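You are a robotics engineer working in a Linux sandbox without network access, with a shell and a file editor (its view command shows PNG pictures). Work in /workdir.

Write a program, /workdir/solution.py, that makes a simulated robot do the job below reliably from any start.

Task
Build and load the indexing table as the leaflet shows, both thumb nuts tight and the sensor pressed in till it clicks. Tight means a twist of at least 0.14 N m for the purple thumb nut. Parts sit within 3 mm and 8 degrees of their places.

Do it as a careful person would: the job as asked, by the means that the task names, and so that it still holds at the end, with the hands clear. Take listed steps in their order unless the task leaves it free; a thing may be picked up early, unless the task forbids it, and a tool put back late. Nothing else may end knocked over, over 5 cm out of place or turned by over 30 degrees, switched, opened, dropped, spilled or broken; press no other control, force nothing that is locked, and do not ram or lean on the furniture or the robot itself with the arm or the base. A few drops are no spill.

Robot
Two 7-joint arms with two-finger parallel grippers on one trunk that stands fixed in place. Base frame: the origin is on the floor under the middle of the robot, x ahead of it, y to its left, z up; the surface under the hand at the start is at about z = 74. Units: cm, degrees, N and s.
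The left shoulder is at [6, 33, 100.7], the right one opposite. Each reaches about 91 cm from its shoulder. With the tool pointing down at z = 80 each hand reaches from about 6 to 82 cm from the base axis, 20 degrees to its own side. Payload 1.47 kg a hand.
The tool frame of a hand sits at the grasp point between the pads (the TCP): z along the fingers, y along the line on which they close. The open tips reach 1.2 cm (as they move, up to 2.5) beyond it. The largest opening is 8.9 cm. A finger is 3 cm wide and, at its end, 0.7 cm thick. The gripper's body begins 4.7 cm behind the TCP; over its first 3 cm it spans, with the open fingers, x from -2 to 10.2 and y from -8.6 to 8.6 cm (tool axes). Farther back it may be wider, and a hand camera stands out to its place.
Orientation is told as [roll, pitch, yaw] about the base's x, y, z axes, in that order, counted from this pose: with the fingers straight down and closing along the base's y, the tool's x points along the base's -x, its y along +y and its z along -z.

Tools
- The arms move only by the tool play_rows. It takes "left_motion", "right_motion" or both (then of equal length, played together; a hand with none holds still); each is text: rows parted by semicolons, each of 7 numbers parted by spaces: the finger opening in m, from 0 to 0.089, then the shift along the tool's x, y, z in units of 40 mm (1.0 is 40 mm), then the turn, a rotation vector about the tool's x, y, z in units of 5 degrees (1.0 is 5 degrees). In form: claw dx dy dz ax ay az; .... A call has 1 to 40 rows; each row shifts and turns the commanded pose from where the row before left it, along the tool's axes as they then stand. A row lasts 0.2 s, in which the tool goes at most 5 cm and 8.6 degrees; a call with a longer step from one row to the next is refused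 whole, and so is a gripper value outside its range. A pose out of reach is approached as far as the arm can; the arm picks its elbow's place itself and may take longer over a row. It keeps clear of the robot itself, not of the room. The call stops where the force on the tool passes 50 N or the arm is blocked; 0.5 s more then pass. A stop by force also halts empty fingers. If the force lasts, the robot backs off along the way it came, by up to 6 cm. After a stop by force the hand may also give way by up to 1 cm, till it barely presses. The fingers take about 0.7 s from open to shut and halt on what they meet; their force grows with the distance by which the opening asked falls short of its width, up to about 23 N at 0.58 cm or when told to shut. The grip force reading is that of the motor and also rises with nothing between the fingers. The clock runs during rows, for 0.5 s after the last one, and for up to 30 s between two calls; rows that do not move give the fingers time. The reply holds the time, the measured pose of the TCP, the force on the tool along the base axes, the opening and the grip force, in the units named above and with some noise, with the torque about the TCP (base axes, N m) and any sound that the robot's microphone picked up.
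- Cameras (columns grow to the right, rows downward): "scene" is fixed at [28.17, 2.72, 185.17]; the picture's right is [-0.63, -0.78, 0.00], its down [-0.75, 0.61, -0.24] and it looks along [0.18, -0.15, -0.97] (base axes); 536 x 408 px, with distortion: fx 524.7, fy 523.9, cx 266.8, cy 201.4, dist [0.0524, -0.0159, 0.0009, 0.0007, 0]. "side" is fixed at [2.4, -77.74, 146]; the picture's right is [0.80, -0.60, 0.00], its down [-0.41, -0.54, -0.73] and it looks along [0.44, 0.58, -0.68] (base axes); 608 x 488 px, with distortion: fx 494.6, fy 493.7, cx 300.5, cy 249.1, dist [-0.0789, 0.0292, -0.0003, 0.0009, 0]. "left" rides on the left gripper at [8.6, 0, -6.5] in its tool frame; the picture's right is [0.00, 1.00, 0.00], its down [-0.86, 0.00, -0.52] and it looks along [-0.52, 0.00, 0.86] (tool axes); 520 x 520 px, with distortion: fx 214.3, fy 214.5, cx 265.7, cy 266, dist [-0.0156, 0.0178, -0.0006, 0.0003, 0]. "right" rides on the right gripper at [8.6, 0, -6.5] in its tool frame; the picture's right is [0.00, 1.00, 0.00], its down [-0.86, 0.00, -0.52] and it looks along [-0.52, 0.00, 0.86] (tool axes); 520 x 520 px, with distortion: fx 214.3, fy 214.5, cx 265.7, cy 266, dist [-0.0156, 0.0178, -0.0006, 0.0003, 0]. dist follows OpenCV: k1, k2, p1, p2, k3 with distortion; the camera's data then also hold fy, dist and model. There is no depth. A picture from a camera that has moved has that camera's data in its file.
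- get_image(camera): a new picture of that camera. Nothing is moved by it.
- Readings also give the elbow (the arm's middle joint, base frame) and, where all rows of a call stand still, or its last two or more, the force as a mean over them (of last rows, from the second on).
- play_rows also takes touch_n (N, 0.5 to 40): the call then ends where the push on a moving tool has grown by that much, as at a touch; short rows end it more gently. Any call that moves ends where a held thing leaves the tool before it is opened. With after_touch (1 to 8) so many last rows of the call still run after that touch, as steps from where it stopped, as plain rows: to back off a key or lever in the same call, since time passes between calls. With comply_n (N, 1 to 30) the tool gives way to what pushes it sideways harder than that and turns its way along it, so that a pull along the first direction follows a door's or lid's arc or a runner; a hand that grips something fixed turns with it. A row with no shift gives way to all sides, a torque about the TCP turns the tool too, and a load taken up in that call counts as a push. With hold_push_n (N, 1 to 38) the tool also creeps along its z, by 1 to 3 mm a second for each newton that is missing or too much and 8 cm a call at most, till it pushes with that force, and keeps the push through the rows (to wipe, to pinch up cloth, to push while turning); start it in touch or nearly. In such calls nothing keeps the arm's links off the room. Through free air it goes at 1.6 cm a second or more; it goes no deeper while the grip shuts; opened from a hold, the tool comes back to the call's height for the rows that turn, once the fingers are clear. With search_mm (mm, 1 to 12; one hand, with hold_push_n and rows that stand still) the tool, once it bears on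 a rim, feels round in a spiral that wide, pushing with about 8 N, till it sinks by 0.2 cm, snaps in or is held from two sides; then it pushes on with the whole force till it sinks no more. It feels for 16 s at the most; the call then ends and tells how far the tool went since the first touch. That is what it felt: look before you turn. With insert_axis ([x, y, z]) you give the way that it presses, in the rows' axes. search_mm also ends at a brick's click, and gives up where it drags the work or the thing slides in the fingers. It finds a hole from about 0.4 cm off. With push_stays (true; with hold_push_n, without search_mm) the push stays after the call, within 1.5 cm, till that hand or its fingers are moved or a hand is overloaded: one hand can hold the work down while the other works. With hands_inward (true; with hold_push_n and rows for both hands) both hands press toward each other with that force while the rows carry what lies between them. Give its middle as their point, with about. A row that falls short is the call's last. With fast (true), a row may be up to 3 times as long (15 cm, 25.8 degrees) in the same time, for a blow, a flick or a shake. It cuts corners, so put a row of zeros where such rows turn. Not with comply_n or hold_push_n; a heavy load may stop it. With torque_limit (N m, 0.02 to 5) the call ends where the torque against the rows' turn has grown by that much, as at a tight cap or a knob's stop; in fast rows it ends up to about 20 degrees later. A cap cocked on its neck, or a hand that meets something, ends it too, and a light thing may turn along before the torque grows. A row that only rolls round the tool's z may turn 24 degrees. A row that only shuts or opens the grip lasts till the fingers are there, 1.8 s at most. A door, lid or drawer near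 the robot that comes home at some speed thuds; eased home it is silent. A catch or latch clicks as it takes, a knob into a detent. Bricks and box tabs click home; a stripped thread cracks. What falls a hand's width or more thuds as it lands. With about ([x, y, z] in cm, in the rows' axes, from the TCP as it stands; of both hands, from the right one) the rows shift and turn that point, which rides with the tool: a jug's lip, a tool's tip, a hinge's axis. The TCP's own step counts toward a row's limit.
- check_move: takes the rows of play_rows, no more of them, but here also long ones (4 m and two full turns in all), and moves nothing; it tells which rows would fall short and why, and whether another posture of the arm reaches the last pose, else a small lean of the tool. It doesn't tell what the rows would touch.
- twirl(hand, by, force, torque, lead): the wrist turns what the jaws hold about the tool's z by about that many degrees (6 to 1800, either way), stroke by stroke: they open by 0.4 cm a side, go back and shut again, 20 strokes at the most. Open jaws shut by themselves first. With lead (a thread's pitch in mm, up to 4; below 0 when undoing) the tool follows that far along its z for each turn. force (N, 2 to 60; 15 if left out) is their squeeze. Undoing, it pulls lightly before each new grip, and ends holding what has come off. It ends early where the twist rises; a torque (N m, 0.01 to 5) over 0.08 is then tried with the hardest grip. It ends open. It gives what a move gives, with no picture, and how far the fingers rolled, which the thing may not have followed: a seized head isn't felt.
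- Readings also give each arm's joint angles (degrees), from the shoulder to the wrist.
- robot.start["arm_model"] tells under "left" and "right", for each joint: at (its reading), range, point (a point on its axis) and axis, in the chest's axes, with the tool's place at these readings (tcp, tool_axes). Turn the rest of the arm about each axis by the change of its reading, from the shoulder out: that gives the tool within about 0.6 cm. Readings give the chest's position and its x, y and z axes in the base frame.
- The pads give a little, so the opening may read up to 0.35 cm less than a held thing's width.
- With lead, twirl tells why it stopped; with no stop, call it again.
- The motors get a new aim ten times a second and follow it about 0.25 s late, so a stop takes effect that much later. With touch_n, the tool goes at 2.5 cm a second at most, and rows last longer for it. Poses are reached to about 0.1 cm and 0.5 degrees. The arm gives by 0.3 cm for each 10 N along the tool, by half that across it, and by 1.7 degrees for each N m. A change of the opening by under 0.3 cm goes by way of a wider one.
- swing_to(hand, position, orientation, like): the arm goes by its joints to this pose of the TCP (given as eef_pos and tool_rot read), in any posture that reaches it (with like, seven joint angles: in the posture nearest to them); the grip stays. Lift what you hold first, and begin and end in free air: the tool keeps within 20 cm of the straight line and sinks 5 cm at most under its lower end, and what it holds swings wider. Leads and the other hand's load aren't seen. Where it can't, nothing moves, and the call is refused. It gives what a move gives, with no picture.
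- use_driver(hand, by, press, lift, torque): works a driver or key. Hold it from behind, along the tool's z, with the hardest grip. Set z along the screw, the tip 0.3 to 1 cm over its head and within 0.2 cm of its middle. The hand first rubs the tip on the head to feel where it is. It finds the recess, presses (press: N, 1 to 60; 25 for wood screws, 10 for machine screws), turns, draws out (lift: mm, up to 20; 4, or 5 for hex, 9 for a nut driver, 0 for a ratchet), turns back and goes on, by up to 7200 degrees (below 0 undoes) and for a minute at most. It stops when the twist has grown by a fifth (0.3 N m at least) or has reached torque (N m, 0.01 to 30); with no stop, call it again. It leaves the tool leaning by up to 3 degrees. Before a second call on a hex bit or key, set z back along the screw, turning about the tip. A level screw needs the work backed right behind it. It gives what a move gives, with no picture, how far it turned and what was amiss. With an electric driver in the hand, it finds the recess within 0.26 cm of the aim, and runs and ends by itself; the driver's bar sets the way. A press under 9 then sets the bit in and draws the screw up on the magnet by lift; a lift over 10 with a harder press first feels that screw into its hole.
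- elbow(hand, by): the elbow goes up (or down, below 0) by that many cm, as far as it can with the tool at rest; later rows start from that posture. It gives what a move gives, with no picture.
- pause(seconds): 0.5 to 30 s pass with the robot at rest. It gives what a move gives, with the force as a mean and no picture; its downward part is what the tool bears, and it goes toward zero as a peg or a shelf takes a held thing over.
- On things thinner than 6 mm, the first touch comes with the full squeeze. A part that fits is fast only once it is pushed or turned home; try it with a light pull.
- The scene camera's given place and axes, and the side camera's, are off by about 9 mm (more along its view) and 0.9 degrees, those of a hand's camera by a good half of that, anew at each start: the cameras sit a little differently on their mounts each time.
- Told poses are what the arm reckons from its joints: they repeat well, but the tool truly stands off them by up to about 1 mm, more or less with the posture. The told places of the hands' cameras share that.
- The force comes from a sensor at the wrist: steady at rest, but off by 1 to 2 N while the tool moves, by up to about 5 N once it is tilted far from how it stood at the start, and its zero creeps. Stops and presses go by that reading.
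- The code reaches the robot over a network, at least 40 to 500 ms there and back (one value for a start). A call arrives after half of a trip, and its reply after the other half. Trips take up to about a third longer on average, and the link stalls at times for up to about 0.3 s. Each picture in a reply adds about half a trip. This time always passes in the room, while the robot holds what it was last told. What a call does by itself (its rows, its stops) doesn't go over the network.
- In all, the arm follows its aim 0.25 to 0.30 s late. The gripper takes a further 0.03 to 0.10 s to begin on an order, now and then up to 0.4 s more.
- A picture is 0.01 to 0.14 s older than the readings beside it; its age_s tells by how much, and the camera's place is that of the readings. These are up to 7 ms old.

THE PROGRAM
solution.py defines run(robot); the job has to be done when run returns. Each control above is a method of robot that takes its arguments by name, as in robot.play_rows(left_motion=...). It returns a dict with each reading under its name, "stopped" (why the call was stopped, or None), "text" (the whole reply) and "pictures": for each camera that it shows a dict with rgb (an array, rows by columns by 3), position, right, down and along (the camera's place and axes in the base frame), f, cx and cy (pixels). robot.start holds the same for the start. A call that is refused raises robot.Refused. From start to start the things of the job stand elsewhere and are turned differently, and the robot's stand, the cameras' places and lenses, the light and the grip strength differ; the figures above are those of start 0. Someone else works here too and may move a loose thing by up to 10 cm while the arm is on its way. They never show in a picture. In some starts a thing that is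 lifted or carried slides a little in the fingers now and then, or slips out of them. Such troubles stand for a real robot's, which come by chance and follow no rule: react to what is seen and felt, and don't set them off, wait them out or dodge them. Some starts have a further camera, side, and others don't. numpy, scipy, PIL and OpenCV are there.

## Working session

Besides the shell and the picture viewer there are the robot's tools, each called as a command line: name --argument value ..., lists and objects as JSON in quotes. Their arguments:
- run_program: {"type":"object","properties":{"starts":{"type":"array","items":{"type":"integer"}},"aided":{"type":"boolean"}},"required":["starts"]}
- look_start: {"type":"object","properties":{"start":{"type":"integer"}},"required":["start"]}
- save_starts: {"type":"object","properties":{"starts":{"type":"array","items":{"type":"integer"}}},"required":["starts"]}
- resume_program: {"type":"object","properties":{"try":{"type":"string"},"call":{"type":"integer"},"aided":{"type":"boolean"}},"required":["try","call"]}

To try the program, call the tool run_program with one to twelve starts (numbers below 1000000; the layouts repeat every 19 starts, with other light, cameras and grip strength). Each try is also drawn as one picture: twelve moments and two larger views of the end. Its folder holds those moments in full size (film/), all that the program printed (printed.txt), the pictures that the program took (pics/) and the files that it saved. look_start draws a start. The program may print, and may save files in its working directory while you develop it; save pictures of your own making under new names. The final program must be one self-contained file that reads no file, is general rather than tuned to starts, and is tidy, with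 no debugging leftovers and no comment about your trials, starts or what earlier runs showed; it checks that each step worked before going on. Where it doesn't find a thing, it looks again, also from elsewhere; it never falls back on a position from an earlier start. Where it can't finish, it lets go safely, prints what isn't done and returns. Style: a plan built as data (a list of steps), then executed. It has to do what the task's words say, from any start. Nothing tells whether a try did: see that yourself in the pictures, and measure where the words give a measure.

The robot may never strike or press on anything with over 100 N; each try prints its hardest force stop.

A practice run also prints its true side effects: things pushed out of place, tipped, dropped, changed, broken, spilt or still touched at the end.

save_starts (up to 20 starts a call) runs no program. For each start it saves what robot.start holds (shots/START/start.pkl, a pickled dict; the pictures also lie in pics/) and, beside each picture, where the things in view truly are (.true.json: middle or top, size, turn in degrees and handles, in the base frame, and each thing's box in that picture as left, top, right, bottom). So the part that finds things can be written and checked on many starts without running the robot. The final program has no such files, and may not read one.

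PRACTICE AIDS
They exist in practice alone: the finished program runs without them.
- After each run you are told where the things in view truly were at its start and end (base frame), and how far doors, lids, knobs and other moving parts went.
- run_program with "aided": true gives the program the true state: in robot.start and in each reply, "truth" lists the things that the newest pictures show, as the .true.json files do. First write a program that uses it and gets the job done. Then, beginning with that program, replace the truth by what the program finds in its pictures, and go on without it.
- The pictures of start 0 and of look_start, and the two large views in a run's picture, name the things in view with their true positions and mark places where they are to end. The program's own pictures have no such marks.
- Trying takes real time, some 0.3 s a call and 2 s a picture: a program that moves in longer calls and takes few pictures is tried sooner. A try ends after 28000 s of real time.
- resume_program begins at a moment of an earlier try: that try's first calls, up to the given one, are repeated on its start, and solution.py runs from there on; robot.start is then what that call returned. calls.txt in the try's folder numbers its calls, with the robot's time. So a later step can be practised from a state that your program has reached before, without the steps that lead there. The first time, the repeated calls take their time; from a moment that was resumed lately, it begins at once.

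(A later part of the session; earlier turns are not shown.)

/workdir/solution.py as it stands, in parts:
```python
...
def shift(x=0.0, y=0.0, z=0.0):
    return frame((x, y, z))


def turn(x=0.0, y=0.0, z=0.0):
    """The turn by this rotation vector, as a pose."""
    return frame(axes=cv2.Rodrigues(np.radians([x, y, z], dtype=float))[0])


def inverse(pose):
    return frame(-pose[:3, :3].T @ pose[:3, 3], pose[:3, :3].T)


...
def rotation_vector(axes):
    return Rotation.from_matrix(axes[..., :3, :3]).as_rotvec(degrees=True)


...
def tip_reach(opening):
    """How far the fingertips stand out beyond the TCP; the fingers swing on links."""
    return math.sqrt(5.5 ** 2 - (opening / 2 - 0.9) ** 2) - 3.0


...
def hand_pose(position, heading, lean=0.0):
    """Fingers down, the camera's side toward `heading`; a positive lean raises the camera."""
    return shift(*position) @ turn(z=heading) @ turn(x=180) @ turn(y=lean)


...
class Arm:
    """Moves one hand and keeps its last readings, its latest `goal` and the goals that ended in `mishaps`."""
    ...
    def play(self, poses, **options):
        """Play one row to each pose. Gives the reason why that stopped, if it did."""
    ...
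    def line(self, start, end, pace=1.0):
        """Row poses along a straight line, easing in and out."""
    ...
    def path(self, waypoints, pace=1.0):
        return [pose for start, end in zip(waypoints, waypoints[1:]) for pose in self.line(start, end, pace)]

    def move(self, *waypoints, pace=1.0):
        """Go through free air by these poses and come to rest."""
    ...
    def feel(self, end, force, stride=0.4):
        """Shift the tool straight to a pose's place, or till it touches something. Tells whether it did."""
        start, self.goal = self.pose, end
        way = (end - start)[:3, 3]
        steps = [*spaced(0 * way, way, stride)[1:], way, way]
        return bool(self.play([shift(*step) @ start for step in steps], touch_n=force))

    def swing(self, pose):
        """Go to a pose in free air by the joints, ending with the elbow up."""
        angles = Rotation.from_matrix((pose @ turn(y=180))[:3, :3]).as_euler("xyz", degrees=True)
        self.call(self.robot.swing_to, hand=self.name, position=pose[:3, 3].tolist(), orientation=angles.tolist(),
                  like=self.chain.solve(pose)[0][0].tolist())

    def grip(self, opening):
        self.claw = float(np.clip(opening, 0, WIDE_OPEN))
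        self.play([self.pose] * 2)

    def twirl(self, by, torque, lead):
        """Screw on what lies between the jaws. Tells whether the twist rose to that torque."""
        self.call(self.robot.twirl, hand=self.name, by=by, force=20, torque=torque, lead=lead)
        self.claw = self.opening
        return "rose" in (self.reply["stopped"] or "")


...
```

run_program --starts '[86,87,88,89,90,91,92,93,94]'

```text
start 86: the program ran to its end; ended at 1831 s after 552 calls; force stops 0; side effects: none; picture: runs/028_start86/film.png
truly, at the start (base frame, cm): spindle plate middle [52.8, -7.3, 80.2], turned -90.0 degrees; brass bush middle [37.5, 7.0, 76.0], turned 30.0 degrees; brass bush middle [42.1, 17.1, 76.0], turned 87.0 degrees; orange drive wheel middle [55.5, 24.7, 77.4], turned -75.0 degrees; white star wheel middle [38.4, 28.5, 77.3], turned -97.0 degrees; round table plate middle [60.3, -39.5, 76.5], turned -57.0 degrees; blue nest cup middle [64.0, -8.3, 76.3], turned -64.0 degrees; blue nest cup middle [54.1, -26.5, 76.3], turned -30.0 degrees; blue nest cup middle [36.9, -12.6, 76.3], turned 6.0 degrees; blue nest cup middle [34.6, -27.3, 76.3], turned 57.0 degrees; red test slug middle [35.6, -49.7, 75.2], turned -169.0 degrees; black test slug middle [34.9, -40.8, 76.4], turned -12.0 degrees; yellow test slug middle [38.7, -1.7, 76.4], turned -29.0 degrees; purple thumb nut middle [51.1, 10.8, 75.9], turned -34.0 degrees; purple thumb nut middle [65.9, 0.7, 75.2], turned 43.0 degrees; green-headed sensor middle [64.4, -16.0, 79.8], turned 48.0 degrees
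truly, at the end (base frame, cm): spindle plate middle [52.8, -7.3, 80.2], turned -90.0 degrees; brass bush middle [52.9, -4.9, 77.2], turned 66.0 degrees; brass bush middle [52.8, -13.4, 77.2], turned -122.0 degrees; orange drive wheel middle [52.8, -14.4, 80.2], turned -90.0 degrees; white star wheel middle [52.9, -4.8, 80.1], turned -179.0 degrees; round table plate middle [52.9, -4.9, 82.7], turned -180.0 degrees; blue nest cup middle [52.9, -0.7, 82.6], turned -25.0 degrees; blue nest cup middle [57.1, -4.9, 82.6], turned 0.0 degrees; blue nest cup middle [52.9, -9.1, 82.6], turned -155.0 degrees; blue nest cup middle [48.7, -4.9, 82.6], turned -154.0 degrees; red test slug middle [52.9, -0.6, 83.8], turned 72.0 degrees; black test slug middle [48.8, -4.9, 83.8], turned 154.0 degrees; yellow test slug middle [57.1, -5.0, 83.8], turned -80.0 degrees; purple thumb nut middle [52.9, -4.9, 84.8], turned -61.0 degrees; purple thumb nut middle [52.8, -13.4, 83.3], turned -74.0 degrees; green-headed sensor middle [53.1, 3.8, 81.0], turned -91.0 degrees
Mishap with the nut on the short spindle: a part slipped out of the fingers.
Mishap with the sensor: the right arm fell short of its aim.
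Mishap with the sensor: the sensor does not go home.
The indexing table is built and loaded.

start 87: the program ran to its end; ended at 1760 s after 532 calls; force stops 0; side effects: none; picture: runs/028_start87/film.png
truly, at the start (base frame, cm): spindle plate middle [42.3, -4.8, 80.2], turned -89.0 degrees; brass bush middle [36.4, 16.4, 76.0], turned -128.0 degrees; brass bush middle [41.7, 17.5, 76.0], turned -125.0 degrees; orange drive wheel middle [48.2, 32.7, 77.4], turned 1.0 degrees; white star wheel middle [28.9, 26.6, 77.3], turned 95.0 degrees; round table plate middle [48.5, -34.6, 76.5], turned -65.0 degrees; blue nest cup middle [24.3, -16.2, 76.3], turned -123.0 degrees; blue nest cup middle [27.0, -30.6, 76.3], turned -141.0 degrees; blue nest cup middle [33.9, -47.1, 75.5], turned 94.0 degrees; blue nest cup middle [30.6, -9.0, 76.3], turned 119.0 degrees; red test slug middle [23.8, -23.6, 76.4], turned -10.0 degrees; black test slug middle [27.3, -48.4, 75.5], turned -173.0 degrees; yellow test slug middle [24.3, 6.3, 76.4], turned 19.0 degrees; purple thumb nut middle [29.9, 10.3, 75.9], turned -77.0 degrees; purple thumb nut middle [31.5, 1.6, 75.9], turned -20.0 degrees; green-headed sensor middle [59.3, -19.1, 75.6], turned 85.0 degrees
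truly, at the end (base frame, cm): spindle plate middle [42.3, -4.8, 80.2], turned -89.0 degrees; brass bush middle [42.4, -10.9, 77.2], turned 39.0 degrees; brass bush middle [42.3, -2.4, 77.2], turned 134.0 degrees; orange drive wheel middle [42.4, -12.0, 80.2], turned -89.0 degrees; white star wheel middle [42.3, -2.4, 80.1], turned 2.0 degrees; round table plate middle [42.3, -2.4, 82.7], turned -89.0 degrees; blue nest cup middle [42.4, -6.7, 82.6], turned -161.0 degrees; blue nest cup middle [38.2, -2.5, 82.6], turned -135.0 degrees; blue nest cup middle [42.2, 1.8, 82.6], turned 112.0 degrees; blue nest cup middle [46.5, -2.3, 82.6], turned -75.0 degrees; red test slug middle [42.3, 1.9, 83.8], turned 51.0 degrees; black test slug middle [38.2, -2.5, 83.8], turned 86.0 degrees; yellow test slug middle [46.5, -2.3, 83.8], turned 69.0 degrees; purple thumb nut middle [42.3, -2.4, 84.8], turned -100.0 degrees; purple thumb nut middle [42.4, -10.9, 83.3], turned 70.0 degrees; green-headed sensor middle [42.4, 6.3, 81.0], turned -89.0 degrees
Mishap with the bush on the short spindle: the bush on the short spindle has moved.
The indexing table is built and loaded.

start 88: the program ran to its end; ended at 1695 s after 544 calls; force stops 0; side effects: none; picture: runs/028_start88/film.png
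truly, at the start (base frame, cm): spindle plate middle [47.3, -11.4, 80.2], turned -90.0 degrees; brass bush middle [33.8, -14.1, 76.0], turned 127.0 degrees; brass bush middle [36.9, -8.1, 76.0], turned 123.0 degrees; orange drive wheel middle [39.4, 10.6, 77.4], turned -131.0 degrees; white star wheel middle [36.9, 26.0, 77.3], turned -80.0 degrees; round table plate middle [56.6, -46.6, 76.5], turned 119.0 degrees; blue nest cup middle [36.1, -47.4, 76.3], turned 51.0 degrees; blue nest cup middle [37.8, -36.3, 76.3], turned 123.0 degrees; blue nest cup middle [61.3, -21.3, 75.1], turned 120.0 degrees; blue nest cup middle [32.6, -54.5, 75.1], turned -114.0 degrees; red test slug middle [41.0, -54.2, 75.2], turned 171.0 degrees; black test slug middle [31.9, -30.3, 76.4], turned -70.0 degrees; yellow test slug middle [58.2, -14.4, 76.4], turned -84.0 degrees; purple thumb nut middle [60.9, 1.1, 75.2], turned 90.0 degrees; purple thumb nut middle [32.8, -1.8, 75.9], turned -18.0 degrees; green-headed sensor middle [53.1, -33.0, 79.8], turned 25.0 degrees
truly, at the end (base frame, cm): spindle plate middle [47.3, -11.4, 80.2], turned -90.0 degrees; brass bush middle [47.3, -17.5, 77.2], turned 22.0 degrees; brass bush middle [47.3, -9.0, 77.2], turned 9.0 degrees; orange drive wheel middle [47.3, -18.5, 80.2], turned -90.0 degrees; white star wheel middle [47.4, -9.0, 80.1], turned -179.0 degrees; round table plate middle [47.4, -9.0, 82.7], turned 89.0 degrees; blue nest cup middle [51.6, -8.9, 82.6], turned 58.0 degrees; blue nest cup middle [47.4, -13.2, 82.6], turned 75.0 degrees; blue nest cup middle [43.2, -8.9, 82.6], turned 95.0 degrees; blue nest cup middle [47.4, -4.7, 82.6], turned 52.0 degrees; red test slug middle [47.4, -4.7, 83.8], turned -75.0 degrees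; black test slug middle [43.2, -8.9, 83.8], turned -68.0 degrees; yellow test slug middle [51.5, -8.9, 83.8], turned -16.0 degrees; purple thumb nut middle [47.3, -17.5, 83.3], turned 135.0 degrees; purple thumb nut middle [47.3, -9.0, 84.8], turned 68.0 degrees; green-headed sensor middle [47.5, -0.3, 81.0], turned -89.0 degrees
Mishap with the bush on the short spindle: a part slipped out of the fingers.
Mishap with the table plate: a part slipped out of the fingers.
Mishap with the nut on the tall spindle: the nut on the tall spindle has moved.
Mishap with the black slug: a part slipped out of the fingers.
The indexing table is built and loaded.

start 89: the program ran to its end; ended at 1683 s after 486 calls; force stops 0; side effects: none; picture: runs/028_start89/film.png
truly, at the start (base frame, cm): spindle plate middle [47.8, -2.1, 80.2], turned -91.0 degrees; brass bush middle [58.5, 16.8, 76.0], turned -117.0 degrees; brass bush middle [58.6, -4.6, 76.0], turned 148.0 degrees; orange drive wheel middle [53.7, 26.2, 77.4], turned -100.0 degrees; white star wheel middle [33.3, 29.6, 77.3], turned 100.0 degrees; round table plate middle [55.2, -35.4, 76.5], turned 102.0 degrees; blue nest cup middle [36.5, -20.6, 76.3], turned -57.0 degrees; blue nest cup middle [32.1, -40.9, 76.3], turned 52.0 degrees; blue nest cup middle [39.0, -40.4, 76.3], turned 118.0 degrees; blue nest cup middle [61.0, -16.3, 75.5], turned 162.0 degrees; red test slug middle [54.5, -18.9, 76.4], turned 20.0 degrees; black test slug middle [28.9, -27.8, 76.4], turned -178.0 degrees; yellow test slug middle [32.2, 11.9, 76.4], turned 74.0 degrees; purple thumb nut middle [47.1, 15.8, 75.9], turned 80.0 degrees; purple thumb nut middle [33.5, 0.0, 75.9], turned 29.0 degrees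; green-headed sensor middle [32.4, 4.8, 79.8], turned -116.0 degrees
truly, at the end (base frame, cm): spindle plate middle [47.8, -2.1, 80.2], turned -91.0 degrees; brass bush middle [47.7, -8.2, 77.2], turned 97.0 degrees; brass bush middle [47.9, 0.3, 77.2], turned 120.0 degrees; orange drive wheel middle [47.7, -9.2, 80.2], turned -92.0 degrees; white star wheel middle [47.9, 0.3, 80.1], turned 89.0 degrees; round table plate middle [47.8, 0.3, 82.7], turned 0.0 degrees; blue nest cup middle [47.8, -3.9, 82.6], turned -70.0 degrees; blue nest cup middle [52.0, 0.2, 82.6], turned 102.0 degrees; blue nest cup middle [47.8, 4.5, 82.6], turned 125.0 degrees; blue nest cup middle [43.6, 0.3, 82.6], turned 16.0 degrees; red test slug middle [47.8, 4.5, 83.8], turned -174.0 degrees; black test slug middle [43.6, 0.4, 83.8], turned -141.0 degrees; yellow test slug middle [52.0, 0.2, 83.8], turned -29.0 degrees; purple thumb nut middle [47.9, 0.3, 84.8], turned 118.0 degrees; purple thumb nut middle [47.7, -8.2, 83.3], turned 111.0 degrees; green-headed sensor middle [48.2, 9.0, 81.0], turned -91.0 degrees
Mishap with the cup at the back: the fingers did not close on the cup at the back.
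The indexing table is built and loaded.

start 90: the program ran to its end; ended at 1681 s after 498 calls; force stops 0; side effects: none; picture: runs/028_start90/film.png
truly, at the start (base frame, cm): spindle plate middle [52.2, -13.2, 80.2], turned -89.0 degrees; brass bush middle [66.2, -16.4, 75.0], turned 93.0 degrees; brass bush middle [40.0, -7.4, 76.0], turned -94.0 degrees; orange drive wheel middle [58.8, 25.0, 77.4], turned 177.0 degrees; white star wheel middle [43.1, 18.7, 77.3], turned -54.0 degrees; round table plate middle [65.1, -45.0, 76.5], turned -97.0 degrees; blue nest cup middle [53.9, -51.7, 76.3], turned 176.0 degrees; blue nest cup middle [36.7, -40.5, 76.3], turned -179.0 degrees; blue nest cup middle [36.0, -19.7, 76.3], turned 86.0 degrees; blue nest cup middle [34.2, -12.1, 76.3], turned -122.0 degrees; red test slug middle [36.5, -50.8, 76.4], turned 29.0 degrees; black test slug middle [37.8, -34.5, 76.4], turned -9.0 degrees; yellow test slug middle [35.1, -26.3, 76.4], turned -148.0 degrees; purple thumb nut middle [41.0, -17.8, 75.9], turned -150.0 degrees; purple thumb nut middle [63.4, -9.2, 75.9], turned 137.0 degrees; green-headed sensor middle [67.8, -2.2, 78.2], turned 93.0 degrees
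truly, at the end (base frame, cm): spindle plate middle [52.3, -13.2, 80.2], turned -89.0 degrees; brass bush middle [52.3, -10.8, 77.2], turned -30.0 degrees; brass bush middle [52.4, -19.4, 77.2], turned -179.0 degrees; orange drive wheel middle [52.4, -20.4, 80.2], turned -89.0 degrees; white star wheel middle [52.3, -10.8, 80.1], turned -179.0 degrees; round table plate middle [52.3, -10.8, 82.7], turned -89.0 degrees; blue nest cup middle [52.2, -6.7, 82.6], turned 30.0 degrees; blue nest cup middle [56.5, -10.7, 82.6], turned -133.0 degrees; blue nest cup middle [48.1, -10.9, 82.6], turned 106.0 degrees; blue nest cup middle [52.3, -15.0, 82.6], turned 165.0 degrees; red test slug middle [52.2, -6.7, 83.8], turned -121.0 degrees; black test slug middle [48.2, -10.8, 83.8], turned 39.0 degrees; yellow test slug middle [56.5, -10.7, 83.8], turned -107.0 degrees; purple thumb nut middle [52.2, -10.8, 84.8], turned -151.0 degrees; purple thumb nut middle [52.4, -19.3, 83.3], turned 121.0 degrees; green-headed sensor middle [52.2, -2.1, 81.0], turned -89.0 degrees
The indexing table is built and loaded.

start 91: the program ran to its end; ended at 1760 s after 515 calls; force stops 0; side effects: none; picture: runs/028_start91/film.png
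truly, at the start (base frame, cm): spindle plate middle [42.6, -5.7, 80.2], turned -89.0 degrees; brass bush middle [24.5, 15.7, 76.0], turned -125.0 degrees; brass bush middle [36.9, 18.1, 76.0], turned -68.0 degrees; orange drive wheel middle [43.8, 29.8, 77.4], turned 167.0 degrees; white star wheel middle [26.2, 23.7, 77.3], turned -179.0 degrees; round table plate middle [51.1, -30.1, 76.5], turned -9.0 degrees; blue nest cup middle [30.2, -33.8, 76.3], turned 129.0 degrees; blue nest cup middle [25.8, -24.7, 76.3], turned 52.0 degrees; blue nest cup middle [25.9, -46.0, 76.3], turned 120.0 degrees; blue nest cup middle [30.5, -10.9, 76.3], turned -177.0 degrees; red test slug middle [49.8, -41.3, 76.4], turned 96.0 degrees; black test slug middle [23.7, -0.8, 76.4], turned 4.0 degrees; yellow test slug middle [32.0, -45.1, 76.4], turned -23.0 degrees; purple thumb nut middle [30.9, -19.0, 75.9], turned 136.0 degrees; purple thumb nut middle [55.6, 11.3, 75.2], turned 91.0 degrees; green-headed sensor middle [53.2, 3.7, 79.8], turned 7.0 degrees
truly, at the end (base frame, cm): spindle plate middle [42.6, -5.7, 80.2], turned -89.0 degrees; brass bush middle [42.7, -11.8, 77.2], turned -161.0 degrees; brass bush middle [42.6, -3.3, 77.2], turned -29.0 degrees; orange drive wheel middle [42.6, -12.9, 80.2], turned -89.0 degrees; white star wheel middle [42.6, -3.3, 80.1], turned -179.0 degrees; round table plate middle [42.6, -3.3, 82.7], turned -89.0 degrees; blue nest cup middle [46.8, -3.1, 82.6], turned -103.0 degrees; blue nest cup middle [42.7, -7.4, 82.6], turned -34.0 degrees; blue nest cup middle [42.5, 0.9, 82.6], turned 39.0 degrees; blue nest cup middle [38.4, -3.3, 82.6], turned -81.0 degrees; red test slug middle [42.6, 0.9, 83.8], turned -31.0 degrees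; black test slug middle [38.4, -3.3, 83.8], turned 172.0 degrees; yellow test slug middle [46.8, -3.1, 83.8], turned -49.0 degrees; purple thumb nut middle [42.5, -3.3, 84.8], turned 34.0 degrees; purple thumb nut middle [42.7, -11.8, 83.3], turned -137.0 degrees; green-headed sensor middle [42.6, 5.4, 81.0], turned -90.0 degrees
Mishap with the nut on the short spindle: the nut on the short spindle has moved.
The indexing table is built and loaded.

start 92: the program ran to its end; ended at 1590 s after 488 calls; force stops 0; side effects: none; picture: runs/028_start92/film.png
truly, at the start (base frame, cm): spindle plate middle [47.7, -19.2, 80.2], turned -90.0 degrees; brass bush middle [61.0, -25.2, 74.8], turned 150.0 degrees; brass bush middle [61.7, -0.9, 75.0], turned 89.0 degrees; orange drive wheel middle [53.7, 12.8, 77.4], turned -154.0 degrees; white star wheel middle [39.1, 17.8, 77.3], turned 163.0 degrees; round table plate middle [53.8, -52.2, 76.5], turned 98.0 degrees; blue nest cup middle [58.0, -38.2, 76.3], turned 0.0 degrees; blue nest cup middle [58.5, -32.2, 76.3], turned -91.0 degrees; blue nest cup middle [34.7, -48.1, 76.3], turned 30.0 degrees; blue nest cup middle [34.5, -24.2, 76.3], turned 173.0 degrees; red test slug middle [37.2, -38.6, 76.4], turned -9.0 degrees; black test slug middle [31.5, -30.0, 76.4], turned 107.0 degrees; yellow test slug middle [28.6, -18.0, 76.4], turned 173.0 degrees; purple thumb nut middle [59.7, -9.6, 75.9], turned -35.0 degrees; purple thumb nut middle [37.6, -0.7, 75.9], turned -30.0 degrees; green-headed sensor middle [47.5, -42.2, 79.8], turned 77.0 degrees
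truly, at the end (base frame, cm): spindle plate middle [47.7, -19.2, 80.2], turned -90.0 degrees; brass bush middle [47.7, -16.8, 77.2], turned -129.0 degrees; brass bush middle [47.7, -25.3, 77.2], turned -138.0 degrees; orange drive wheel middle [47.7, -26.4, 80.2], turned -90.0 degrees; white star wheel middle [47.7, -16.7, 80.1], turned 89.0 degrees; round table plate middle [47.7, -16.8, 82.7], turned 91.0 degrees; blue nest cup middle [47.7, -21.0, 82.6], turned 14.0 degrees; blue nest cup middle [43.6, -16.8, 82.6], turned -89.0 degrees; blue nest cup middle [47.7, -12.6, 82.6], turned 6.0 degrees; blue nest cup middle [52.0, -16.7, 82.6], turned -164.0 degrees; red test slug middle [47.7, -12.5, 83.8], turned 138.0 degrees; black test slug middle [43.6, -16.8, 83.8], turned 161.0 degrees; yellow test slug middle [52.0, -16.8, 83.8], turned -160.0 degrees; purple thumb nut middle [47.7, -16.8, 84.8], turned -12.0 degrees; purple thumb nut middle [47.7, -25.3, 83.3], turned 115.0 degrees; green-headed sensor middle [47.9, -8.1, 81.0], turned -90.0 degrees
The indexing table is built and loaded.

start 93: the program ran to its end; ended at 1745 s after 546 calls; force stops 0; side effects: none; picture: runs/028_start93/film.png
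truly, at the start (base frame, cm): spindle plate middle [46.9, 1.4, 80.2], turned -90.0 degrees; brass bush middle [34.9, -0.3, 76.0], turned -161.0 degrees; brass bush middle [29.8, 1.2, 76.0], turned -143.0 degrees; orange drive wheel middle [55.0, 28.7, 77.4], turned 12.0 degrees; white star wheel middle [33.6, 35.9, 77.3], turned 30.0 degrees; round table plate middle [57.7, -35.6, 76.5], turned 60.0 degrees; blue nest cup middle [56.7, -20.5, 76.3], turned 163.0 degrees; blue nest cup middle [37.4, -38.8, 76.3], turned 64.0 degrees; blue nest cup middle [31.9, -8.8, 76.3], turned -110.0 degrees; blue nest cup middle [36.4, -20.1, 76.3], turned -157.0 degrees; red test slug middle [27.6, -30.5, 76.4], turned -81.0 degrees; black test slug middle [46.7, -21.6, 76.4], turned -151.0 degrees; yellow test slug middle [60.5, -14.5, 75.7], turned 123.0 degrees; purple thumb nut middle [31.4, 7.8, 75.9], turned -61.0 degrees; purple thumb nut middle [28.8, 25.0, 75.9], turned 36.0 degrees; green-headed sensor middle [45.0, -43.8, 75.1], turned -138.0 degrees
truly, at the end (base frame, cm): spindle plate middle [46.9, 1.4, 80.2], turned -90.0 degrees; brass bush middle [46.8, 3.8, 77.2], turned 12.0 degrees; brass bush middle [46.8, -4.7, 77.2], turned -70.0 degrees; orange drive wheel middle [46.9, -5.7, 80.2], turned -90.0 degrees; white star wheel middle [46.9, 3.8, 80.1], turned 0.0 degrees; round table plate middle [46.9, 3.8, 82.7], turned -89.0 degrees; blue nest cup middle [51.1, 3.8, 82.6], turned -67.0 degrees; blue nest cup middle [46.8, 8.0, 82.6], turned -145.0 degrees; blue nest cup middle [47.0, -0.4, 82.6], turned 3.0 degrees; blue nest cup middle [42.7, 3.7, 82.6], turned -125.0 degrees; red test slug middle [46.7, 8.0, 83.8], turned -9.0 degrees; black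 test slug middle [42.6, 3.7, 83.8], turned 17.0 degrees; yellow test slug middle [51.1, 3.8, 83.8], turned -29.0 degrees; purple thumb nut middle [46.9, 3.8, 84.8], turned -133.0 degrees; purple thumb nut middle [46.9, -4.7, 83.3], turned -9.0 degrees; green-headed sensor middle [47.0, 12.5, 81.0], turned -90.0 degrees
Mishap with the bush on the tall spindle: the bush on the tall spindle has moved.
Mishap with the star wheel: a part slipped out of the fingers.
Mishap with the sensor: a part slipped out of the fingers.
Mishap with the sensor: the sensor does not go home.
Mishap with the sensor: a part slipped out of the fingers.
The indexing table is built and loaded.

start 94: the program ran to its end; ended at 1473 s after 455 calls; force stops 0; side effects: none; picture: runs/028_start94/film.png
truly, at the start (base frame, cm): spindle plate middle [46.0, -4.7, 80.2], turned -10.0 degrees; brass bush middle [62.8, -7.8, 76.0], turned -95.0 degrees; brass bush middle [67.7, 19.7, 74.8], turned -22.0 degrees; orange drive wheel middle [60.6, 30.4, 77.4], turned 153.0 degrees; white star wheel middle [38.4, 24.0, 77.3], turned 128.0 degrees; round table plate middle [56.3, -39.7, 76.5], turned -90.0 degrees; blue nest cup middle [38.4, -22.0, 76.3], turned -33.0 degrees; blue nest cup middle [38.1, -46.8, 76.3], turned 1.0 degrees; blue nest cup middle [46.7, -23.7, 76.3], turned -1.0 degrees; blue nest cup middle [55.4, -18.1, 76.3], turned 81.0 degrees; red test slug middle [42.1, -34.3, 76.4], turned -149.0 degrees; black test slug middle [66.0, -24.6, 75.2], turned -111.0 degrees; yellow test slug middle [34.1, 11.6, 76.4], turned 135.0 degrees; purple thumb nut middle [56.9, 19.7, 75.9], turned -59.0 degrees; purple thumb nut middle [54.7, 13.1, 75.9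], turned 161.0 degrees; green-headed sensor middle [32.8, -37.2, 79.8], turned 4.0 degrees
truly, at the end (base frame, cm): spindle plate middle [46.0, -4.7, 80.2], turned -10.0 degrees; brass bush middle [52.0, -5.7, 77.2], turned -22.0 degrees; brass bush middle [43.7, -4.2, 77.2], turned 47.0 degrees; orange drive wheel middle [53.0, -5.9, 80.2], turned -9.0 degrees; white star wheel middle [43.6, -4.2, 80.1], turned 81.0 degrees; round table plate middle [43.6, -4.2, 82.7], turned -101.0 degrees; blue nest cup middle [44.4, -0.1, 82.6], turned 155.0 degrees; blue nest cup middle [39.5, -3.4, 82.6], turned -86.0 degrees; blue nest cup middle [42.9, -8.3, 82.6], turned -115.0 degrees; blue nest cup middle [47.8, -5.0, 82.6], turned 145.0 degrees; red test slug middle [39.5, -3.4, 83.8], turned 114.0 degrees; black test slug middle [42.9, -8.3, 83.8], turned -160.0 degrees; yellow test slug middle [44.3, -0.1, 83.8], turned -158.0 degrees; purple thumb nut middle [43.6, -4.3, 84.8], turned -114.0 degrees; purple thumb nut middle [52.0, -5.7, 83.3], turned -152.0 degrees; green-headed sensor middle [35.1, -2.7, 81.0], turned -10.0 degrees
Mishap with the cup by the sensor: a part slipped out of the fingers.
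The indexing table is built and loaded.
```

```bash
cd /workdir; cmp solution.py old/final_v5.py && cmp solution.py runs/028_start94/solution.py && echo same; cat > /tmp/probe.py <<'EOF'

def run(robot):
    arm = Arm(robot, "left"); arm.swing(arm.ready)
    def truth(): return robot.get_image(camera="scene")["truth"] + robot.get_image(camera="left")["truth"]
    def now(t): return min((u for u in truth() if u["name"] == t["name"]), key=lambda u: np.linalg.norm(np.subtract(u["centre"], t["centre"])))
    seen = {(t["name"], round(t["centre"][2])): t for t in truth() if "nut" in t["name"] or "sensor" in t["name"]}
    for t in seen.values():
        x, y, z = t["centre"]; nut = "nut" in t["name"]; w = 2.5 if nut else 3.0
        tool = hand_pose((x, y, (z - 0.2 if nut else z + 3) + tip_reach(w)), -45 if nut else t["yaw"])
        arm.claw = w + 1; arm.move(shift(z=8) @ tool); arm.move(shift(z=3) @ tool); arm.feel(tool, 5, 0.3); arm.grip(0); a = arm.pose
        if nut:
            t0 = arm.reply["left_torque"][2]
            s = arm.play([arm.pose @ turn(z=0.2 * row) for row in range(40)], torque_limit=0.15)
            print("nut z", z, "|", s[:70], "| hand turned", round(rotation_vector(inverse(a) @ arm.pose)[2], 1), "torque", t0, "->", arm.reply["left_torque"][2], "| true yaw", t["yaw"], "->", now(t)["yaw"])
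        else:
            s = arm.feel(shift(z=0.6) @ arm.pose, 2.5, 0.02)
            print("sensor pull: stopped", s, "force", arm.reply["left_ft_force"], "| true z", z, "->", now(t)["centre"][2])
        arm.grip(w + 1); arm.move(shift(z=8) @ arm.pose)
EOF
cat old/final_v5.py /tmp/probe.py > solution.py; tail -1 runs/028_start86/calls.txt runs/028_start93/calls.txt 2>/dev/null || (tail -n1 runs/028_start86/calls.txt; tail -n1 runs/028_start93/calls.txt)
```

```text
same
552 1830.9 s swing_to
546 1744.5 s swing_to
```

resume_program --try "028_start86" --call 552 --aided true

```text
start 86: the program ran to its end; ended at 1890 s after 30 calls; force stops 0; side effects: none; picture: runs/029_start86/film.png
truly, at the start (base frame, cm): spindle plate middle [52.8, -7.3, 80.2], turned -90.0 degrees; brass bush middle [37.5, 7.0, 76.0], turned 30.0 degrees; brass bush middle [42.1, 17.1, 76.0], turned 87.0 degrees; orange drive wheel middle [55.5, 24.7, 77.4], turned -75.0 degrees; white star wheel middle [38.4, 28.5, 77.3], turned -97.0 degrees; round table plate middle [60.3, -39.5, 76.5], turned -57.0 degrees; blue nest cup middle [64.0, -8.3, 76.3], turned -64.0 degrees; blue nest cup middle [54.1, -26.5, 76.3], turned -30.0 degrees; blue nest cup middle [36.9, -12.6, 76.3], turned 6.0 degrees; blue nest cup middle [34.6, -27.3, 76.3], turned 57.0 degrees; red test slug middle [35.6, -49.7, 75.2], turned -169.0 degrees; black test slug middle [34.9, -40.8, 76.4], turned -12.0 degrees; yellow test slug middle [38.7, -1.7, 76.4], turned -29.0 degrees; purple thumb nut middle [51.1, 10.8, 75.9], turned -34.0 degrees; purple thumb nut middle [65.9, 0.7, 75.2], turned 43.0 degrees; green-headed sensor middle [64.4, -16.0, 79.8], turned 48.0 degrees
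truly, at the end (base frame, cm): spindle plate middle [52.9, -7.3, 80.2], turned -90.0 degrees; brass bush middle [52.9, -4.9, 77.2], turned 67.0 degrees; brass bush middle [52.8, -13.4, 77.2], turned -122.0 degrees; orange drive wheel middle [52.8, -14.4, 80.2], turned -90.0 degrees; white star wheel middle [52.9, -4.8, 80.1], turned -180.0 degrees; round table plate middle [52.9, -4.8, 82.7], turned -180.0 degrees; blue nest cup middle [52.9, -0.6, 82.7], turned -24.0 degrees; blue nest cup middle [57.1, -4.8, 82.6], turned 1.0 degrees; blue nest cup middle [52.9, -9.0, 82.6], turned -156.0 degrees; blue nest cup middle [48.7, -4.8, 82.7], turned -154.0 degrees; red test slug middle [52.9, -0.6, 83.8], turned 72.0 degrees; black test slug middle [48.6, -4.8, 83.8], turned 153.0 degrees; yellow test slug middle [57.1, -4.9, 83.8], turned -79.0 degrees; purple thumb nut middle [52.9, -4.9, 84.8], turned -61.0 degrees; purple thumb nut middle [52.8, -13.4, 83.3], turned -74.0 degrees; green-headed sensor middle [53.1, 3.8, 81.0], turned -91.0 degrees
nut z 84.8 | stopped in row 11 (left hand): the torque grew by the amount asked; th | hand turned 1.3 torque -0.06 -> 0.03 | true yaw -61.0 -> -61.0
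nut z 83.3 |  | hand turned 7.8 torque -0.03 -> 0.05 | true yaw -74.0 -> -74.0
sensor pull: stopped True force [-4.5, 0.2, 0.1] | true z 81.0 -> 81.0
```

resume_program --try "028_start93" --call 546 --aided true

```text
start 93: the program ran to its end; ended at 1797 s after 30 calls; force stops 0; side effects: none; picture: runs/030_start93/film.png
truly, at the start (base frame, cm): spindle plate middle [46.9, 1.4, 80.2], turned -90.0 degrees; brass bush middle [34.9, -0.3, 76.0], turned -161.0 degrees; brass bush middle [29.8, 1.2, 76.0], turned -143.0 degrees; orange drive wheel middle [55.0, 28.7, 77.4], turned 12.0 degrees; white star wheel middle [33.6, 35.9, 77.3], turned 30.0 degrees; round table plate middle [57.7, -35.6, 76.5], turned 60.0 degrees; blue nest cup middle [56.7, -20.5, 76.3], turned 163.0 degrees; blue nest cup middle [37.4, -38.8, 76.3], turned 64.0 degrees; blue nest cup middle [31.9, -8.8, 76.3], turned -110.0 degrees; blue nest cup middle [36.4, -20.1, 76.3], turned -157.0 degrees; red test slug middle [27.6, -30.5, 76.4], turned -81.0 degrees; black test slug middle [46.7, -21.6, 76.4], turned -151.0 degrees; yellow test slug middle [60.5, -14.5, 75.7], turned 123.0 degrees; purple thumb nut middle [31.4, 7.8, 75.9], turned -61.0 degrees; purple thumb nut middle [28.8, 25.0, 75.9], turned 36.0 degrees; green-headed sensor middle [45.0, -43.8, 75.1], turned -138.0 degrees
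truly, at the end (base frame, cm): spindle plate middle [46.9, 1.4, 80.2], turned -90.0 degrees; brass bush middle [46.8, 3.8, 77.2], turned 12.0 degrees; brass bush middle [46.8, -4.7, 77.2], turned -70.0 degrees; orange drive wheel middle [46.9, -5.7, 80.2], turned -90.0 degrees; white star wheel middle [46.9, 3.9, 80.1], turned 1.0 degrees; round table plate middle [46.9, 3.9, 82.7], turned -89.0 degrees; blue nest cup middle [51.1, 3.9, 82.6], turned -67.0 degrees; blue nest cup middle [46.7, 8.1, 82.7], turned -145.0 degrees; blue nest cup middle [46.9, -0.3, 82.6], turned 3.0 degrees; blue nest cup middle [42.6, 3.8, 82.6], turned -125.0 degrees; red test slug middle [46.7, 8.0, 83.8], turned -9.0 degrees; black test slug middle [42.6, 3.8, 83.8], turned 17.0 degrees; yellow test slug middle [51.0, 3.8, 83.8], turned -29.0 degrees; purple thumb nut middle [46.9, 3.8, 84.8], turned -133.0 degrees; purple thumb nut middle [46.9, -4.7, 83.3], turned -9.0 degrees; green-headed sensor middle [47.0, 12.5, 81.0], turned -90.0 degrees
nut z 84.8 | stopped in row 5 (left hand): the torque grew by the amount asked; the | hand turned 0.4 torque -0.02 -> 0.02 | true yaw -133.0 -> -134.0
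nut z 83.3 |  | hand turned 7.4 torque 0.0 -> 0.08 | true yaw -9.0 -> -9.0
sensor pull: stopped True force [-3.8, -0.2, 0.6] | true z 81.0 -> 81.0
```

```bash
cd /workdir; cat > /tmp/probe.py <<'EOF'

def run(robot):
    arm = Arm(robot, "left"); arm.swing(arm.ready)
    def truth(): return robot.get_image(camera="scene")["truth"] + robot.get_image(camera="left")["truth"]
    def now(t): return min((u for u in truth() if u["name"] == t["name"]), key=lambda u: np.linalg.norm(np.subtract(u["centre"], t["centre"])))
    def raw(row): arm.reply = robot.play_rows(left_motion=row + ";0 0 0 0 0 0 0" * 3); return arm.reply
    seen = {(t["name"], round(t["centre"][2])): t for t in truth() if "nut" in t["name"] or "sensor" in t["name"]}
    for t in seen.values():
        x, y, z = t["centre"]; nut = "nut" in t["name"]; w = 2.5 if nut else 3.0
        tool = hand_pose((x, y, (z - 0.2 if nut else z + 3) + tip_reach(w)), -45 if z > 84 else -90)
        arm.claw = w + 0.6; arm.move(shift(z=8) @ tool); arm.move(shift(z=3) @ tool); hit = arm.feel(tool, 5, 0.3); arm.grip(0); a = arm.pose
        print(t["name"], z, "touched", hit, "above aim", round(a[2, 3] - tool[2, 3], 2), "opening", arm.opening)
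        r = raw("0 0 0 0 0 0 0")
        if nut:
            log = [r["left_torque"][2]]
            while len(log) < 25 and abs(log[-1]) < 0.17: log.append(raw("0 0 0 0 0 0 0.06")["left_torque"][2])
            print("  torques", log, "| hand turned", round(rotation_vector(inverse(a) @ arm.pose)[2], 1), "| true yaw", t["yaw"], "->", now(t)["yaw"])
        else:
            log = [r["left_ft_force"][2]]
            while len(log) < 20 and abs(log[-1]) < 5: log.append(raw("0 0 0 -0.008 0 0 0")["left_ft_force"][2])
            print("  pulls", log, "| true z", z, "->", now(t)["centre"][2])
        arm.grip(w + 0.6); arm.move(shift(z=8) @ arm.pose)
EOF
cat old/final_v5.py /tmp/probe.py > solution.py
```

```text
(no output)
```

resume_program --try "028_start93" --call 546 --aided true

```text
start 93: the program ran to its end; ended at 1844 s after 74 calls; force stops 0; side effects: none; picture: runs/031_start93/film.png
truly, at the start (base frame, cm): spindle plate middle [46.9, 1.4, 80.2], turned -90.0 degrees; brass bush middle [34.9, -0.3, 76.0], turned -161.0 degrees; brass bush middle [29.8, 1.2, 76.0], turned -143.0 degrees; orange drive wheel middle [55.0, 28.7, 77.4], turned 12.0 degrees; white star wheel middle [33.6, 35.9, 77.3], turned 30.0 degrees; round table plate middle [57.7, -35.6, 76.5], turned 60.0 degrees; blue nest cup middle [56.7, -20.5, 76.3], turned 163.0 degrees; blue nest cup middle [37.4, -38.8, 76.3], turned 64.0 degrees; blue nest cup middle [31.9, -8.8, 76.3], turned -110.0 degrees; blue nest cup middle [36.4, -20.1, 76.3], turned -157.0 degrees; red test slug middle [27.6, -30.5, 76.4], turned -81.0 degrees; black test slug middle [46.7, -21.6, 76.4], turned -151.0 degrees; yellow test slug middle [60.5, -14.5, 75.7], turned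 123.0 degrees; purple thumb nut middle [31.4, 7.8, 75.9], turned -61.0 degrees; purple thumb nut middle [28.8, 25.0, 75.9], turned 36.0 degrees; green-headed sensor middle [45.0, -43.8, 75.1], turned -138.0 degrees
truly, at the end (base frame, cm): spindle plate middle [46.9, 1.4, 80.2], turned -90.0 degrees; orange drive wheel middle [46.9, -5.7, 80.2], turned -90.0 degrees; white star wheel middle [46.9, 3.8, 80.1], turned 0.0 degrees; round table plate middle [46.9, 3.8, 82.7], turned -89.0 degrees; blue nest cup middle [51.2, 3.9, 82.6], turned -69.0 degrees; blue nest cup middle [46.8, 8.0, 82.6], turned -145.0 degrees; blue nest cup middle [47.0, -0.4, 82.6], turned 3.0 degrees; blue nest cup middle [42.7, 3.7, 82.6], turned -125.0 degrees; red test slug middle [46.7, 8.0, 83.8], turned -9.0 degrees; black test slug middle [42.6, 3.7, 83.8], turned 17.0 degrees; yellow test slug middle [51.2, 3.9, 83.8], turned -33.0 degrees; purple thumb nut middle [46.9, 3.8, 84.8], turned -133.0 degrees; purple thumb nut middle [46.9, -4.7, 83.3], turned -9.0 degrees; green-headed sensor middle [47.0, 12.5, 81.1], turned -90.0 degrees; indexing table board middle [42.9, 0.8, 74.6], turned -90.0 degrees; indexing table leaflet middle [77.0, 0.2, 87.3], turned -85.0 degrees
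purple thumb nut 84.8 touched False above aim 0.07 opening 2.48
  torques [0.01, 0.01, 0.11, 0.05, 0.04, 0.02, 0.08, 0.03, 0.05, -0.01, 0.04, 0.04, 0.01, 0.03, -0.01, 0.03, -0.02, 0.05, -0.03, -0.02, 0.03, -0.03, 0.04, 0.0, -0.02] | hand turned 6.9 | true yaw -133.0 -> -133.0
purple thumb nut 83.3 touched False above aim 0.01 opening 2.44
  torques [0.05, 0.23] | hand turned 0.1 | true yaw -9.0 -> -9.0
green-headed sensor 81.0 touched False above aim -0.03 opening 3.0
  pulls [1.1, 1.1, 0.4, 0.4, 0.4, 0.2, 0.2, 0.1, -0.5, -0.5, -0.5, -0.8, -0.6, -0.4, -0.3, -0.3, -0.6, -0.6, -0.6, -0.4] | true z 81.0 -> 81.5
```

resume_program --try "028_start86" --call 552 --aided true

```text
start 86: the program ran to its end; ended at 1930 s after 65 calls; force stops 0; side effects: none; picture: runs/032_start86/film.png
truly, at the start (base frame, cm): spindle plate middle [52.8, -7.3, 80.2], turned -90.0 degrees; brass bush middle [37.5, 7.0, 76.0], turned 30.0 degrees; brass bush middle [42.1, 17.1, 76.0], turned 87.0 degrees; orange drive wheel middle [55.5, 24.7, 77.4], turned -75.0 degrees; white star wheel middle [38.4, 28.5, 77.3], turned -97.0 degrees; round table plate middle [60.3, -39.5, 76.5], turned -57.0 degrees; blue nest cup middle [64.0, -8.3, 76.3], turned -64.0 degrees; blue nest cup middle [54.1, -26.5, 76.3], turned -30.0 degrees; blue nest cup middle [36.9, -12.6, 76.3], turned 6.0 degrees; blue nest cup middle [34.6, -27.3, 76.3], turned 57.0 degrees; red test slug middle [35.6, -49.7, 75.2], turned -169.0 degrees; black test slug middle [34.9, -40.8, 76.4], turned -12.0 degrees; yellow test slug middle [38.7, -1.7, 76.4], turned -29.0 degrees; purple thumb nut middle [51.1, 10.8, 75.9], turned -34.0 degrees; purple thumb nut middle [65.9, 0.7, 75.2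], turned 43.0 degrees; green-headed sensor middle [64.4, -16.0, 79.8], turned 48.0 degrees
truly, at the end (base frame, cm): spindle plate middle [52.9, -7.3, 80.2], turned -90.0 degrees; orange drive wheel middle [52.8, -14.4, 80.2], turned -90.0 degrees; white star wheel middle [52.9, -4.8, 80.1], turned -180.0 degrees; round table plate middle [52.9, -4.9, 82.7], turned -180.0 degrees; blue nest cup middle [52.9, -0.7, 82.6], turned -25.0 degrees; blue nest cup middle [57.1, -4.9, 82.6], turned 0.0 degrees; blue nest cup middle [52.9, -9.1, 82.6], turned -155.0 degrees; blue nest cup middle [48.7, -4.9, 82.6], turned -154.0 degrees; red test slug middle [52.9, -0.6, 83.8], turned 72.0 degrees; black test slug middle [48.8, -4.9, 83.8], turned 154.0 degrees; yellow test slug middle [57.1, -5.0, 83.8], turned -80.0 degrees; purple thumb nut middle [52.9, -4.9, 84.8], turned -61.0 degrees; purple thumb nut middle [52.8, -13.4, 83.3], turned -74.0 degrees; green-headed sensor middle [53.1, 3.9, 81.1], turned -90.0 degrees; indexing table board middle [48.9, -7.8, 74.6], turned -90.0 degrees; indexing table leaflet middle [81.1, -4.0, 87.3], turned -94.0 degrees
purple thumb nut 84.8 touched False above aim -0.04 opening 2.4
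  torques [0.0, 0.0, 0.1, 0.07, 0.08, 0.11, 0.11, 0.07, 0.14, 0.13, 0.18] | hand turned 2.3 | true yaw -61.0 -> -61.0
purple thumb nut 83.3 touched False above aim -0.08 opening 2.44
  torques [0.02, 0.02, 0.14, 0.1, 0.14, 0.15, 0.18] | hand turned 1.1 | true yaw -74.0 -> -74.0
green-headed sensor 81.0 touched False above aim 0.03 opening 3.0
  pulls [0.1, 0.1, 0.1, -0.1, 0.0, -2.7, -2.5, -2.7, -2.9, 0.1, 0.0, -0.1, -0.1, 0.2, -0.1, -0.9, -0.7, -0.7, -0.7, -0.5] | true z 81.0 -> 81.6
```

```bash
cd /workdir; cat > /tmp/probe.py <<'EOF'

def run(robot):
    arm = Arm(robot, "left"); arm.swing(arm.ready)
    def truth(): return robot.get_image(camera="scene")["truth"] + robot.get_image(camera="left")["truth"]
    def now(t): return min((u for u in truth() if u["name"] == t["name"]), key=lambda u: np.linalg.norm(np.subtract(u["centre"], t["centre"])))
    seen = {(t["name"], round(t["centre"][2])): t for t in truth() if "nut" in t["name"] or "sensor" in t["name"]}
    def press(t, label):
        x, y, z = t["centre"]; top = hand_pose((x, y, z + 4.6 + tip_reach(0)), -90)
        arm.move(shift(z=6) @ top); arm.grip(0); arm.move(shift(z=1) @ top); arm.heard = ""; z0 = now(t)["centre"][2]
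        arm.feel(shift(z=-0.1) @ top, 1.5, 0.05); arm.play([arm.pose] * 10, hold_push_n=16); f = arm.reply["left_ft_force"][2]
        arm.play(arm.path([arm.pose, shift(z=6) @ top])); print(label, "force", f, "heard", repr(arm.heard), z0, "->", now(t)["centre"][2])
    for t in seen.values():
        x, y, z = t["centre"]; nut = "nut" in t["name"]; w = 2.5 if nut else 3.0
        if not nut: press(t, "pressed as left by the job:")
        tool = hand_pose((x, y, (z - 0.2 if nut else z + 3) + tip_reach(w)), -45 if z > 84 else -90)
        arm.claw = w + 0.6; arm.move(shift(z=8) @ tool); arm.move(shift(z=3) @ tool); arm.feel(tool, 5, 0.3); arm.grip(0)
        if nut:
            arm.twirl(12, 0.15, 1.25); print("nut", z, arm.reply["stopped"], "| rolled", arm.reply.get("fingers rolled"), "| true yaw", t["yaw"], "->", now(t)["yaw"])
        else: arm.play(arm.line(arm.pose, shift(z=0.6) @ arm.pose, 0.02))
        arm.grip(w + 0.6); arm.move(shift(z=8) @ arm.pose)
        if not nut: press(t, "pressed after pulling it loose:")
EOF
cat old/final_v5.py /tmp/probe.py > solution.py
```

```text
(no output)
```

resume_program --try "028_start93" --call 546 --aided true

```text
start 93: the program ran to its end; ended at 1824 s after 48 calls; force stops 0; side effects: none; picture: runs/033_start93/film.png
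truly, at the start (base frame, cm): spindle plate middle [46.9, 1.4, 80.2], turned -90.0 degrees; brass bush middle [34.9, -0.3, 76.0], turned -161.0 degrees; brass bush middle [29.8, 1.2, 76.0], turned -143.0 degrees; orange drive wheel middle [55.0, 28.7, 77.4], turned 12.0 degrees; white star wheel middle [33.6, 35.9, 77.3], turned 30.0 degrees; round table plate middle [57.7, -35.6, 76.5], turned 60.0 degrees; blue nest cup middle [56.7, -20.5, 76.3], turned 163.0 degrees; blue nest cup middle [37.4, -38.8, 76.3], turned 64.0 degrees; blue nest cup middle [31.9, -8.8, 76.3], turned -110.0 degrees; blue nest cup middle [36.4, -20.1, 76.3], turned -157.0 degrees; red test slug middle [27.6, -30.5, 76.4], turned -81.0 degrees; black test slug middle [46.7, -21.6, 76.4], turned -151.0 degrees; yellow test slug middle [60.5, -14.5, 75.7], turned 123.0 degrees; purple thumb nut middle [31.4, 7.8, 75.9], turned -61.0 degrees; purple thumb nut middle [28.8, 25.0, 75.9], turned 36.0 degrees; green-headed sensor middle [45.0, -43.8, 75.1], turned -138.0 degrees
truly, at the end (base frame, cm): spindle plate middle [46.9, 1.4, 80.2], turned -90.0 degrees; orange drive wheel middle [46.9, -5.7, 80.2], turned -90.0 degrees; white star wheel middle [46.9, 3.8, 80.1], turned 0.0 degrees; round table plate middle [46.9, 3.8, 82.7], turned -89.0 degrees; blue nest cup middle [51.2, 3.9, 82.6], turned -68.0 degrees; blue nest cup middle [46.8, 8.0, 82.6], turned -145.0 degrees; blue nest cup middle [47.0, -0.4, 82.6], turned 3.0 degrees; blue nest cup middle [42.7, 3.7, 82.6], turned -124.0 degrees; red test slug middle [46.7, 8.0, 83.8], turned -9.0 degrees; black test slug middle [42.6, 3.7, 83.8], turned 18.0 degrees; yellow test slug middle [51.2, 3.9, 83.8], turned -31.0 degrees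; purple thumb nut middle [46.9, 3.8, 84.8], turned -133.0 degrees; purple thumb nut middle [46.9, -4.7, 83.3], turned -9.0 degrees; green-headed sensor middle [47.0, 12.5, 81.0], turned -90.0 degrees; indexing table board middle [42.9, 0.8, 74.6], turned -90.0 degrees; indexing table leaflet middle [77.0, 0.2, 87.3], turned -85.0 degrees
nut 84.8 None | rolled 12.0 | true yaw -133.0 -> -133.0
nut 83.3 the twist at the wrist rose to the torque asked for | rolled 1.0 | true yaw -9.0 -> -9.0
pressed as left by the job: force 16.1 heard '' 81.0 -> 81.0
pressed after pulling it loose: force 17.5 heard 'snap' 81.1 -> 81.0
```

```bash
cd /workdir; cat > /tmp/probe.py <<'EOF'

def run(robot):
    arm = Arm(robot, "left"); arm.swing(arm.ready)
    def truth(): return robot.get_image(camera="left")["truth"]
    def now(): return max((u for u in truth() if "nut" in u["name"]), key=lambda u: u["centre"][2])
    t = now(); x, y, z = t["centre"]; w = 2.5
    for heading in (-45, 45):
        tool = hand_pose((x, y, z - 0.2 + tip_reach(w)), heading)
        arm.claw = w + 0.6; arm.move(shift(z=8) @ tool); arm.move(shift(z=3) @ tool); arm.feel(tool, 5, 0.3); arm.grip(0); o = arm.opening
        arm.twirl(60, 0.15, 0.01); print("opening", o, arm.reply["stopped"], "| rolled", arm.reply.get("fingers rolled"), "| true yaw", t["yaw"], "->", now()["yaw"])
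        arm.move(shift(z=8) @ arm.pose)
EOF
cat old/final_v5.py /tmp/probe.py > solution.py
```

```text
(no output)
```

resume_program --try "028_start93" --call 546 --aided true

```text
start 93: the program ran to its end; ended at 1793 s after 16 calls; force stops 0; side effects: none; picture: runs/034_start93/film.png
truly, at the start (base frame, cm): spindle plate middle [46.9, 1.4, 80.2], turned -90.0 degrees; brass bush middle [34.9, -0.3, 76.0], turned -161.0 degrees; brass bush middle [29.8, 1.2, 76.0], turned -143.0 degrees; orange drive wheel middle [55.0, 28.7, 77.4], turned 12.0 degrees; white star wheel middle [33.6, 35.9, 77.3], turned 30.0 degrees; round table plate middle [57.7, -35.6, 76.5], turned 60.0 degrees; blue nest cup middle [56.7, -20.5, 76.3], turned 163.0 degrees; blue nest cup middle [37.4, -38.8, 76.3], turned 64.0 degrees; blue nest cup middle [31.9, -8.8, 76.3], turned -110.0 degrees; blue nest cup middle [36.4, -20.1, 76.3], turned -157.0 degrees; red test slug middle [27.6, -30.5, 76.4], turned -81.0 degrees; black test slug middle [46.7, -21.6, 76.4], turned -151.0 degrees; yellow test slug middle [60.5, -14.5, 75.7], turned 123.0 degrees; purple thumb nut middle [31.4, 7.8, 75.9], turned -61.0 degrees; purple thumb nut middle [28.8, 25.0, 75.9], turned 36.0 degrees; green-headed sensor middle [45.0, -43.8, 75.1], turned -138.0 degrees
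truly, at the end (base frame, cm): spindle plate middle [46.9, 1.4, 80.2], turned -90.0 degrees; orange drive wheel middle [46.9, -5.7, 80.2], turned -90.0 degrees; white star wheel middle [46.9, 3.8, 80.1], turned 1.0 degrees; round table plate middle [46.9, 3.8, 82.7], turned -89.0 degrees; blue nest cup middle [51.1, 3.9, 82.6], turned -68.0 degrees; blue nest cup middle [46.8, 8.1, 82.6], turned -145.0 degrees; blue nest cup middle [47.0, -0.4, 82.6], turned 3.0 degrees; blue nest cup middle [42.7, 3.7, 82.6], turned -124.0 degrees; red test slug middle [46.8, 8.0, 83.8], turned -11.0 degrees; black test slug middle [42.7, 3.8, 83.8], turned 18.0 degrees; yellow test slug middle [51.2, 3.9, 83.8], turned -31.0 degrees; purple thumb nut middle [46.9, 3.8, 84.8], turned -133.0 degrees; purple thumb nut middle [46.9, -4.7, 83.3], turned -9.0 degrees; green-headed sensor middle [47.0, 12.5, 81.0], turned -90.0 degrees; indexing table board middle [42.9, 0.8, 74.6], turned -90.0 degrees; indexing table leaflet middle [77.0, 0.2, 87.3], turned -85.0 degrees
opening 2.48 the twist at the wrist rose to the torque asked for | rolled 1.0 | true yaw -133.0 -> -133.0
opening 2.48 the twist at the wrist rose to the torque asked for | rolled 1.0 | true yaw -133.0 -> -133.0
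```

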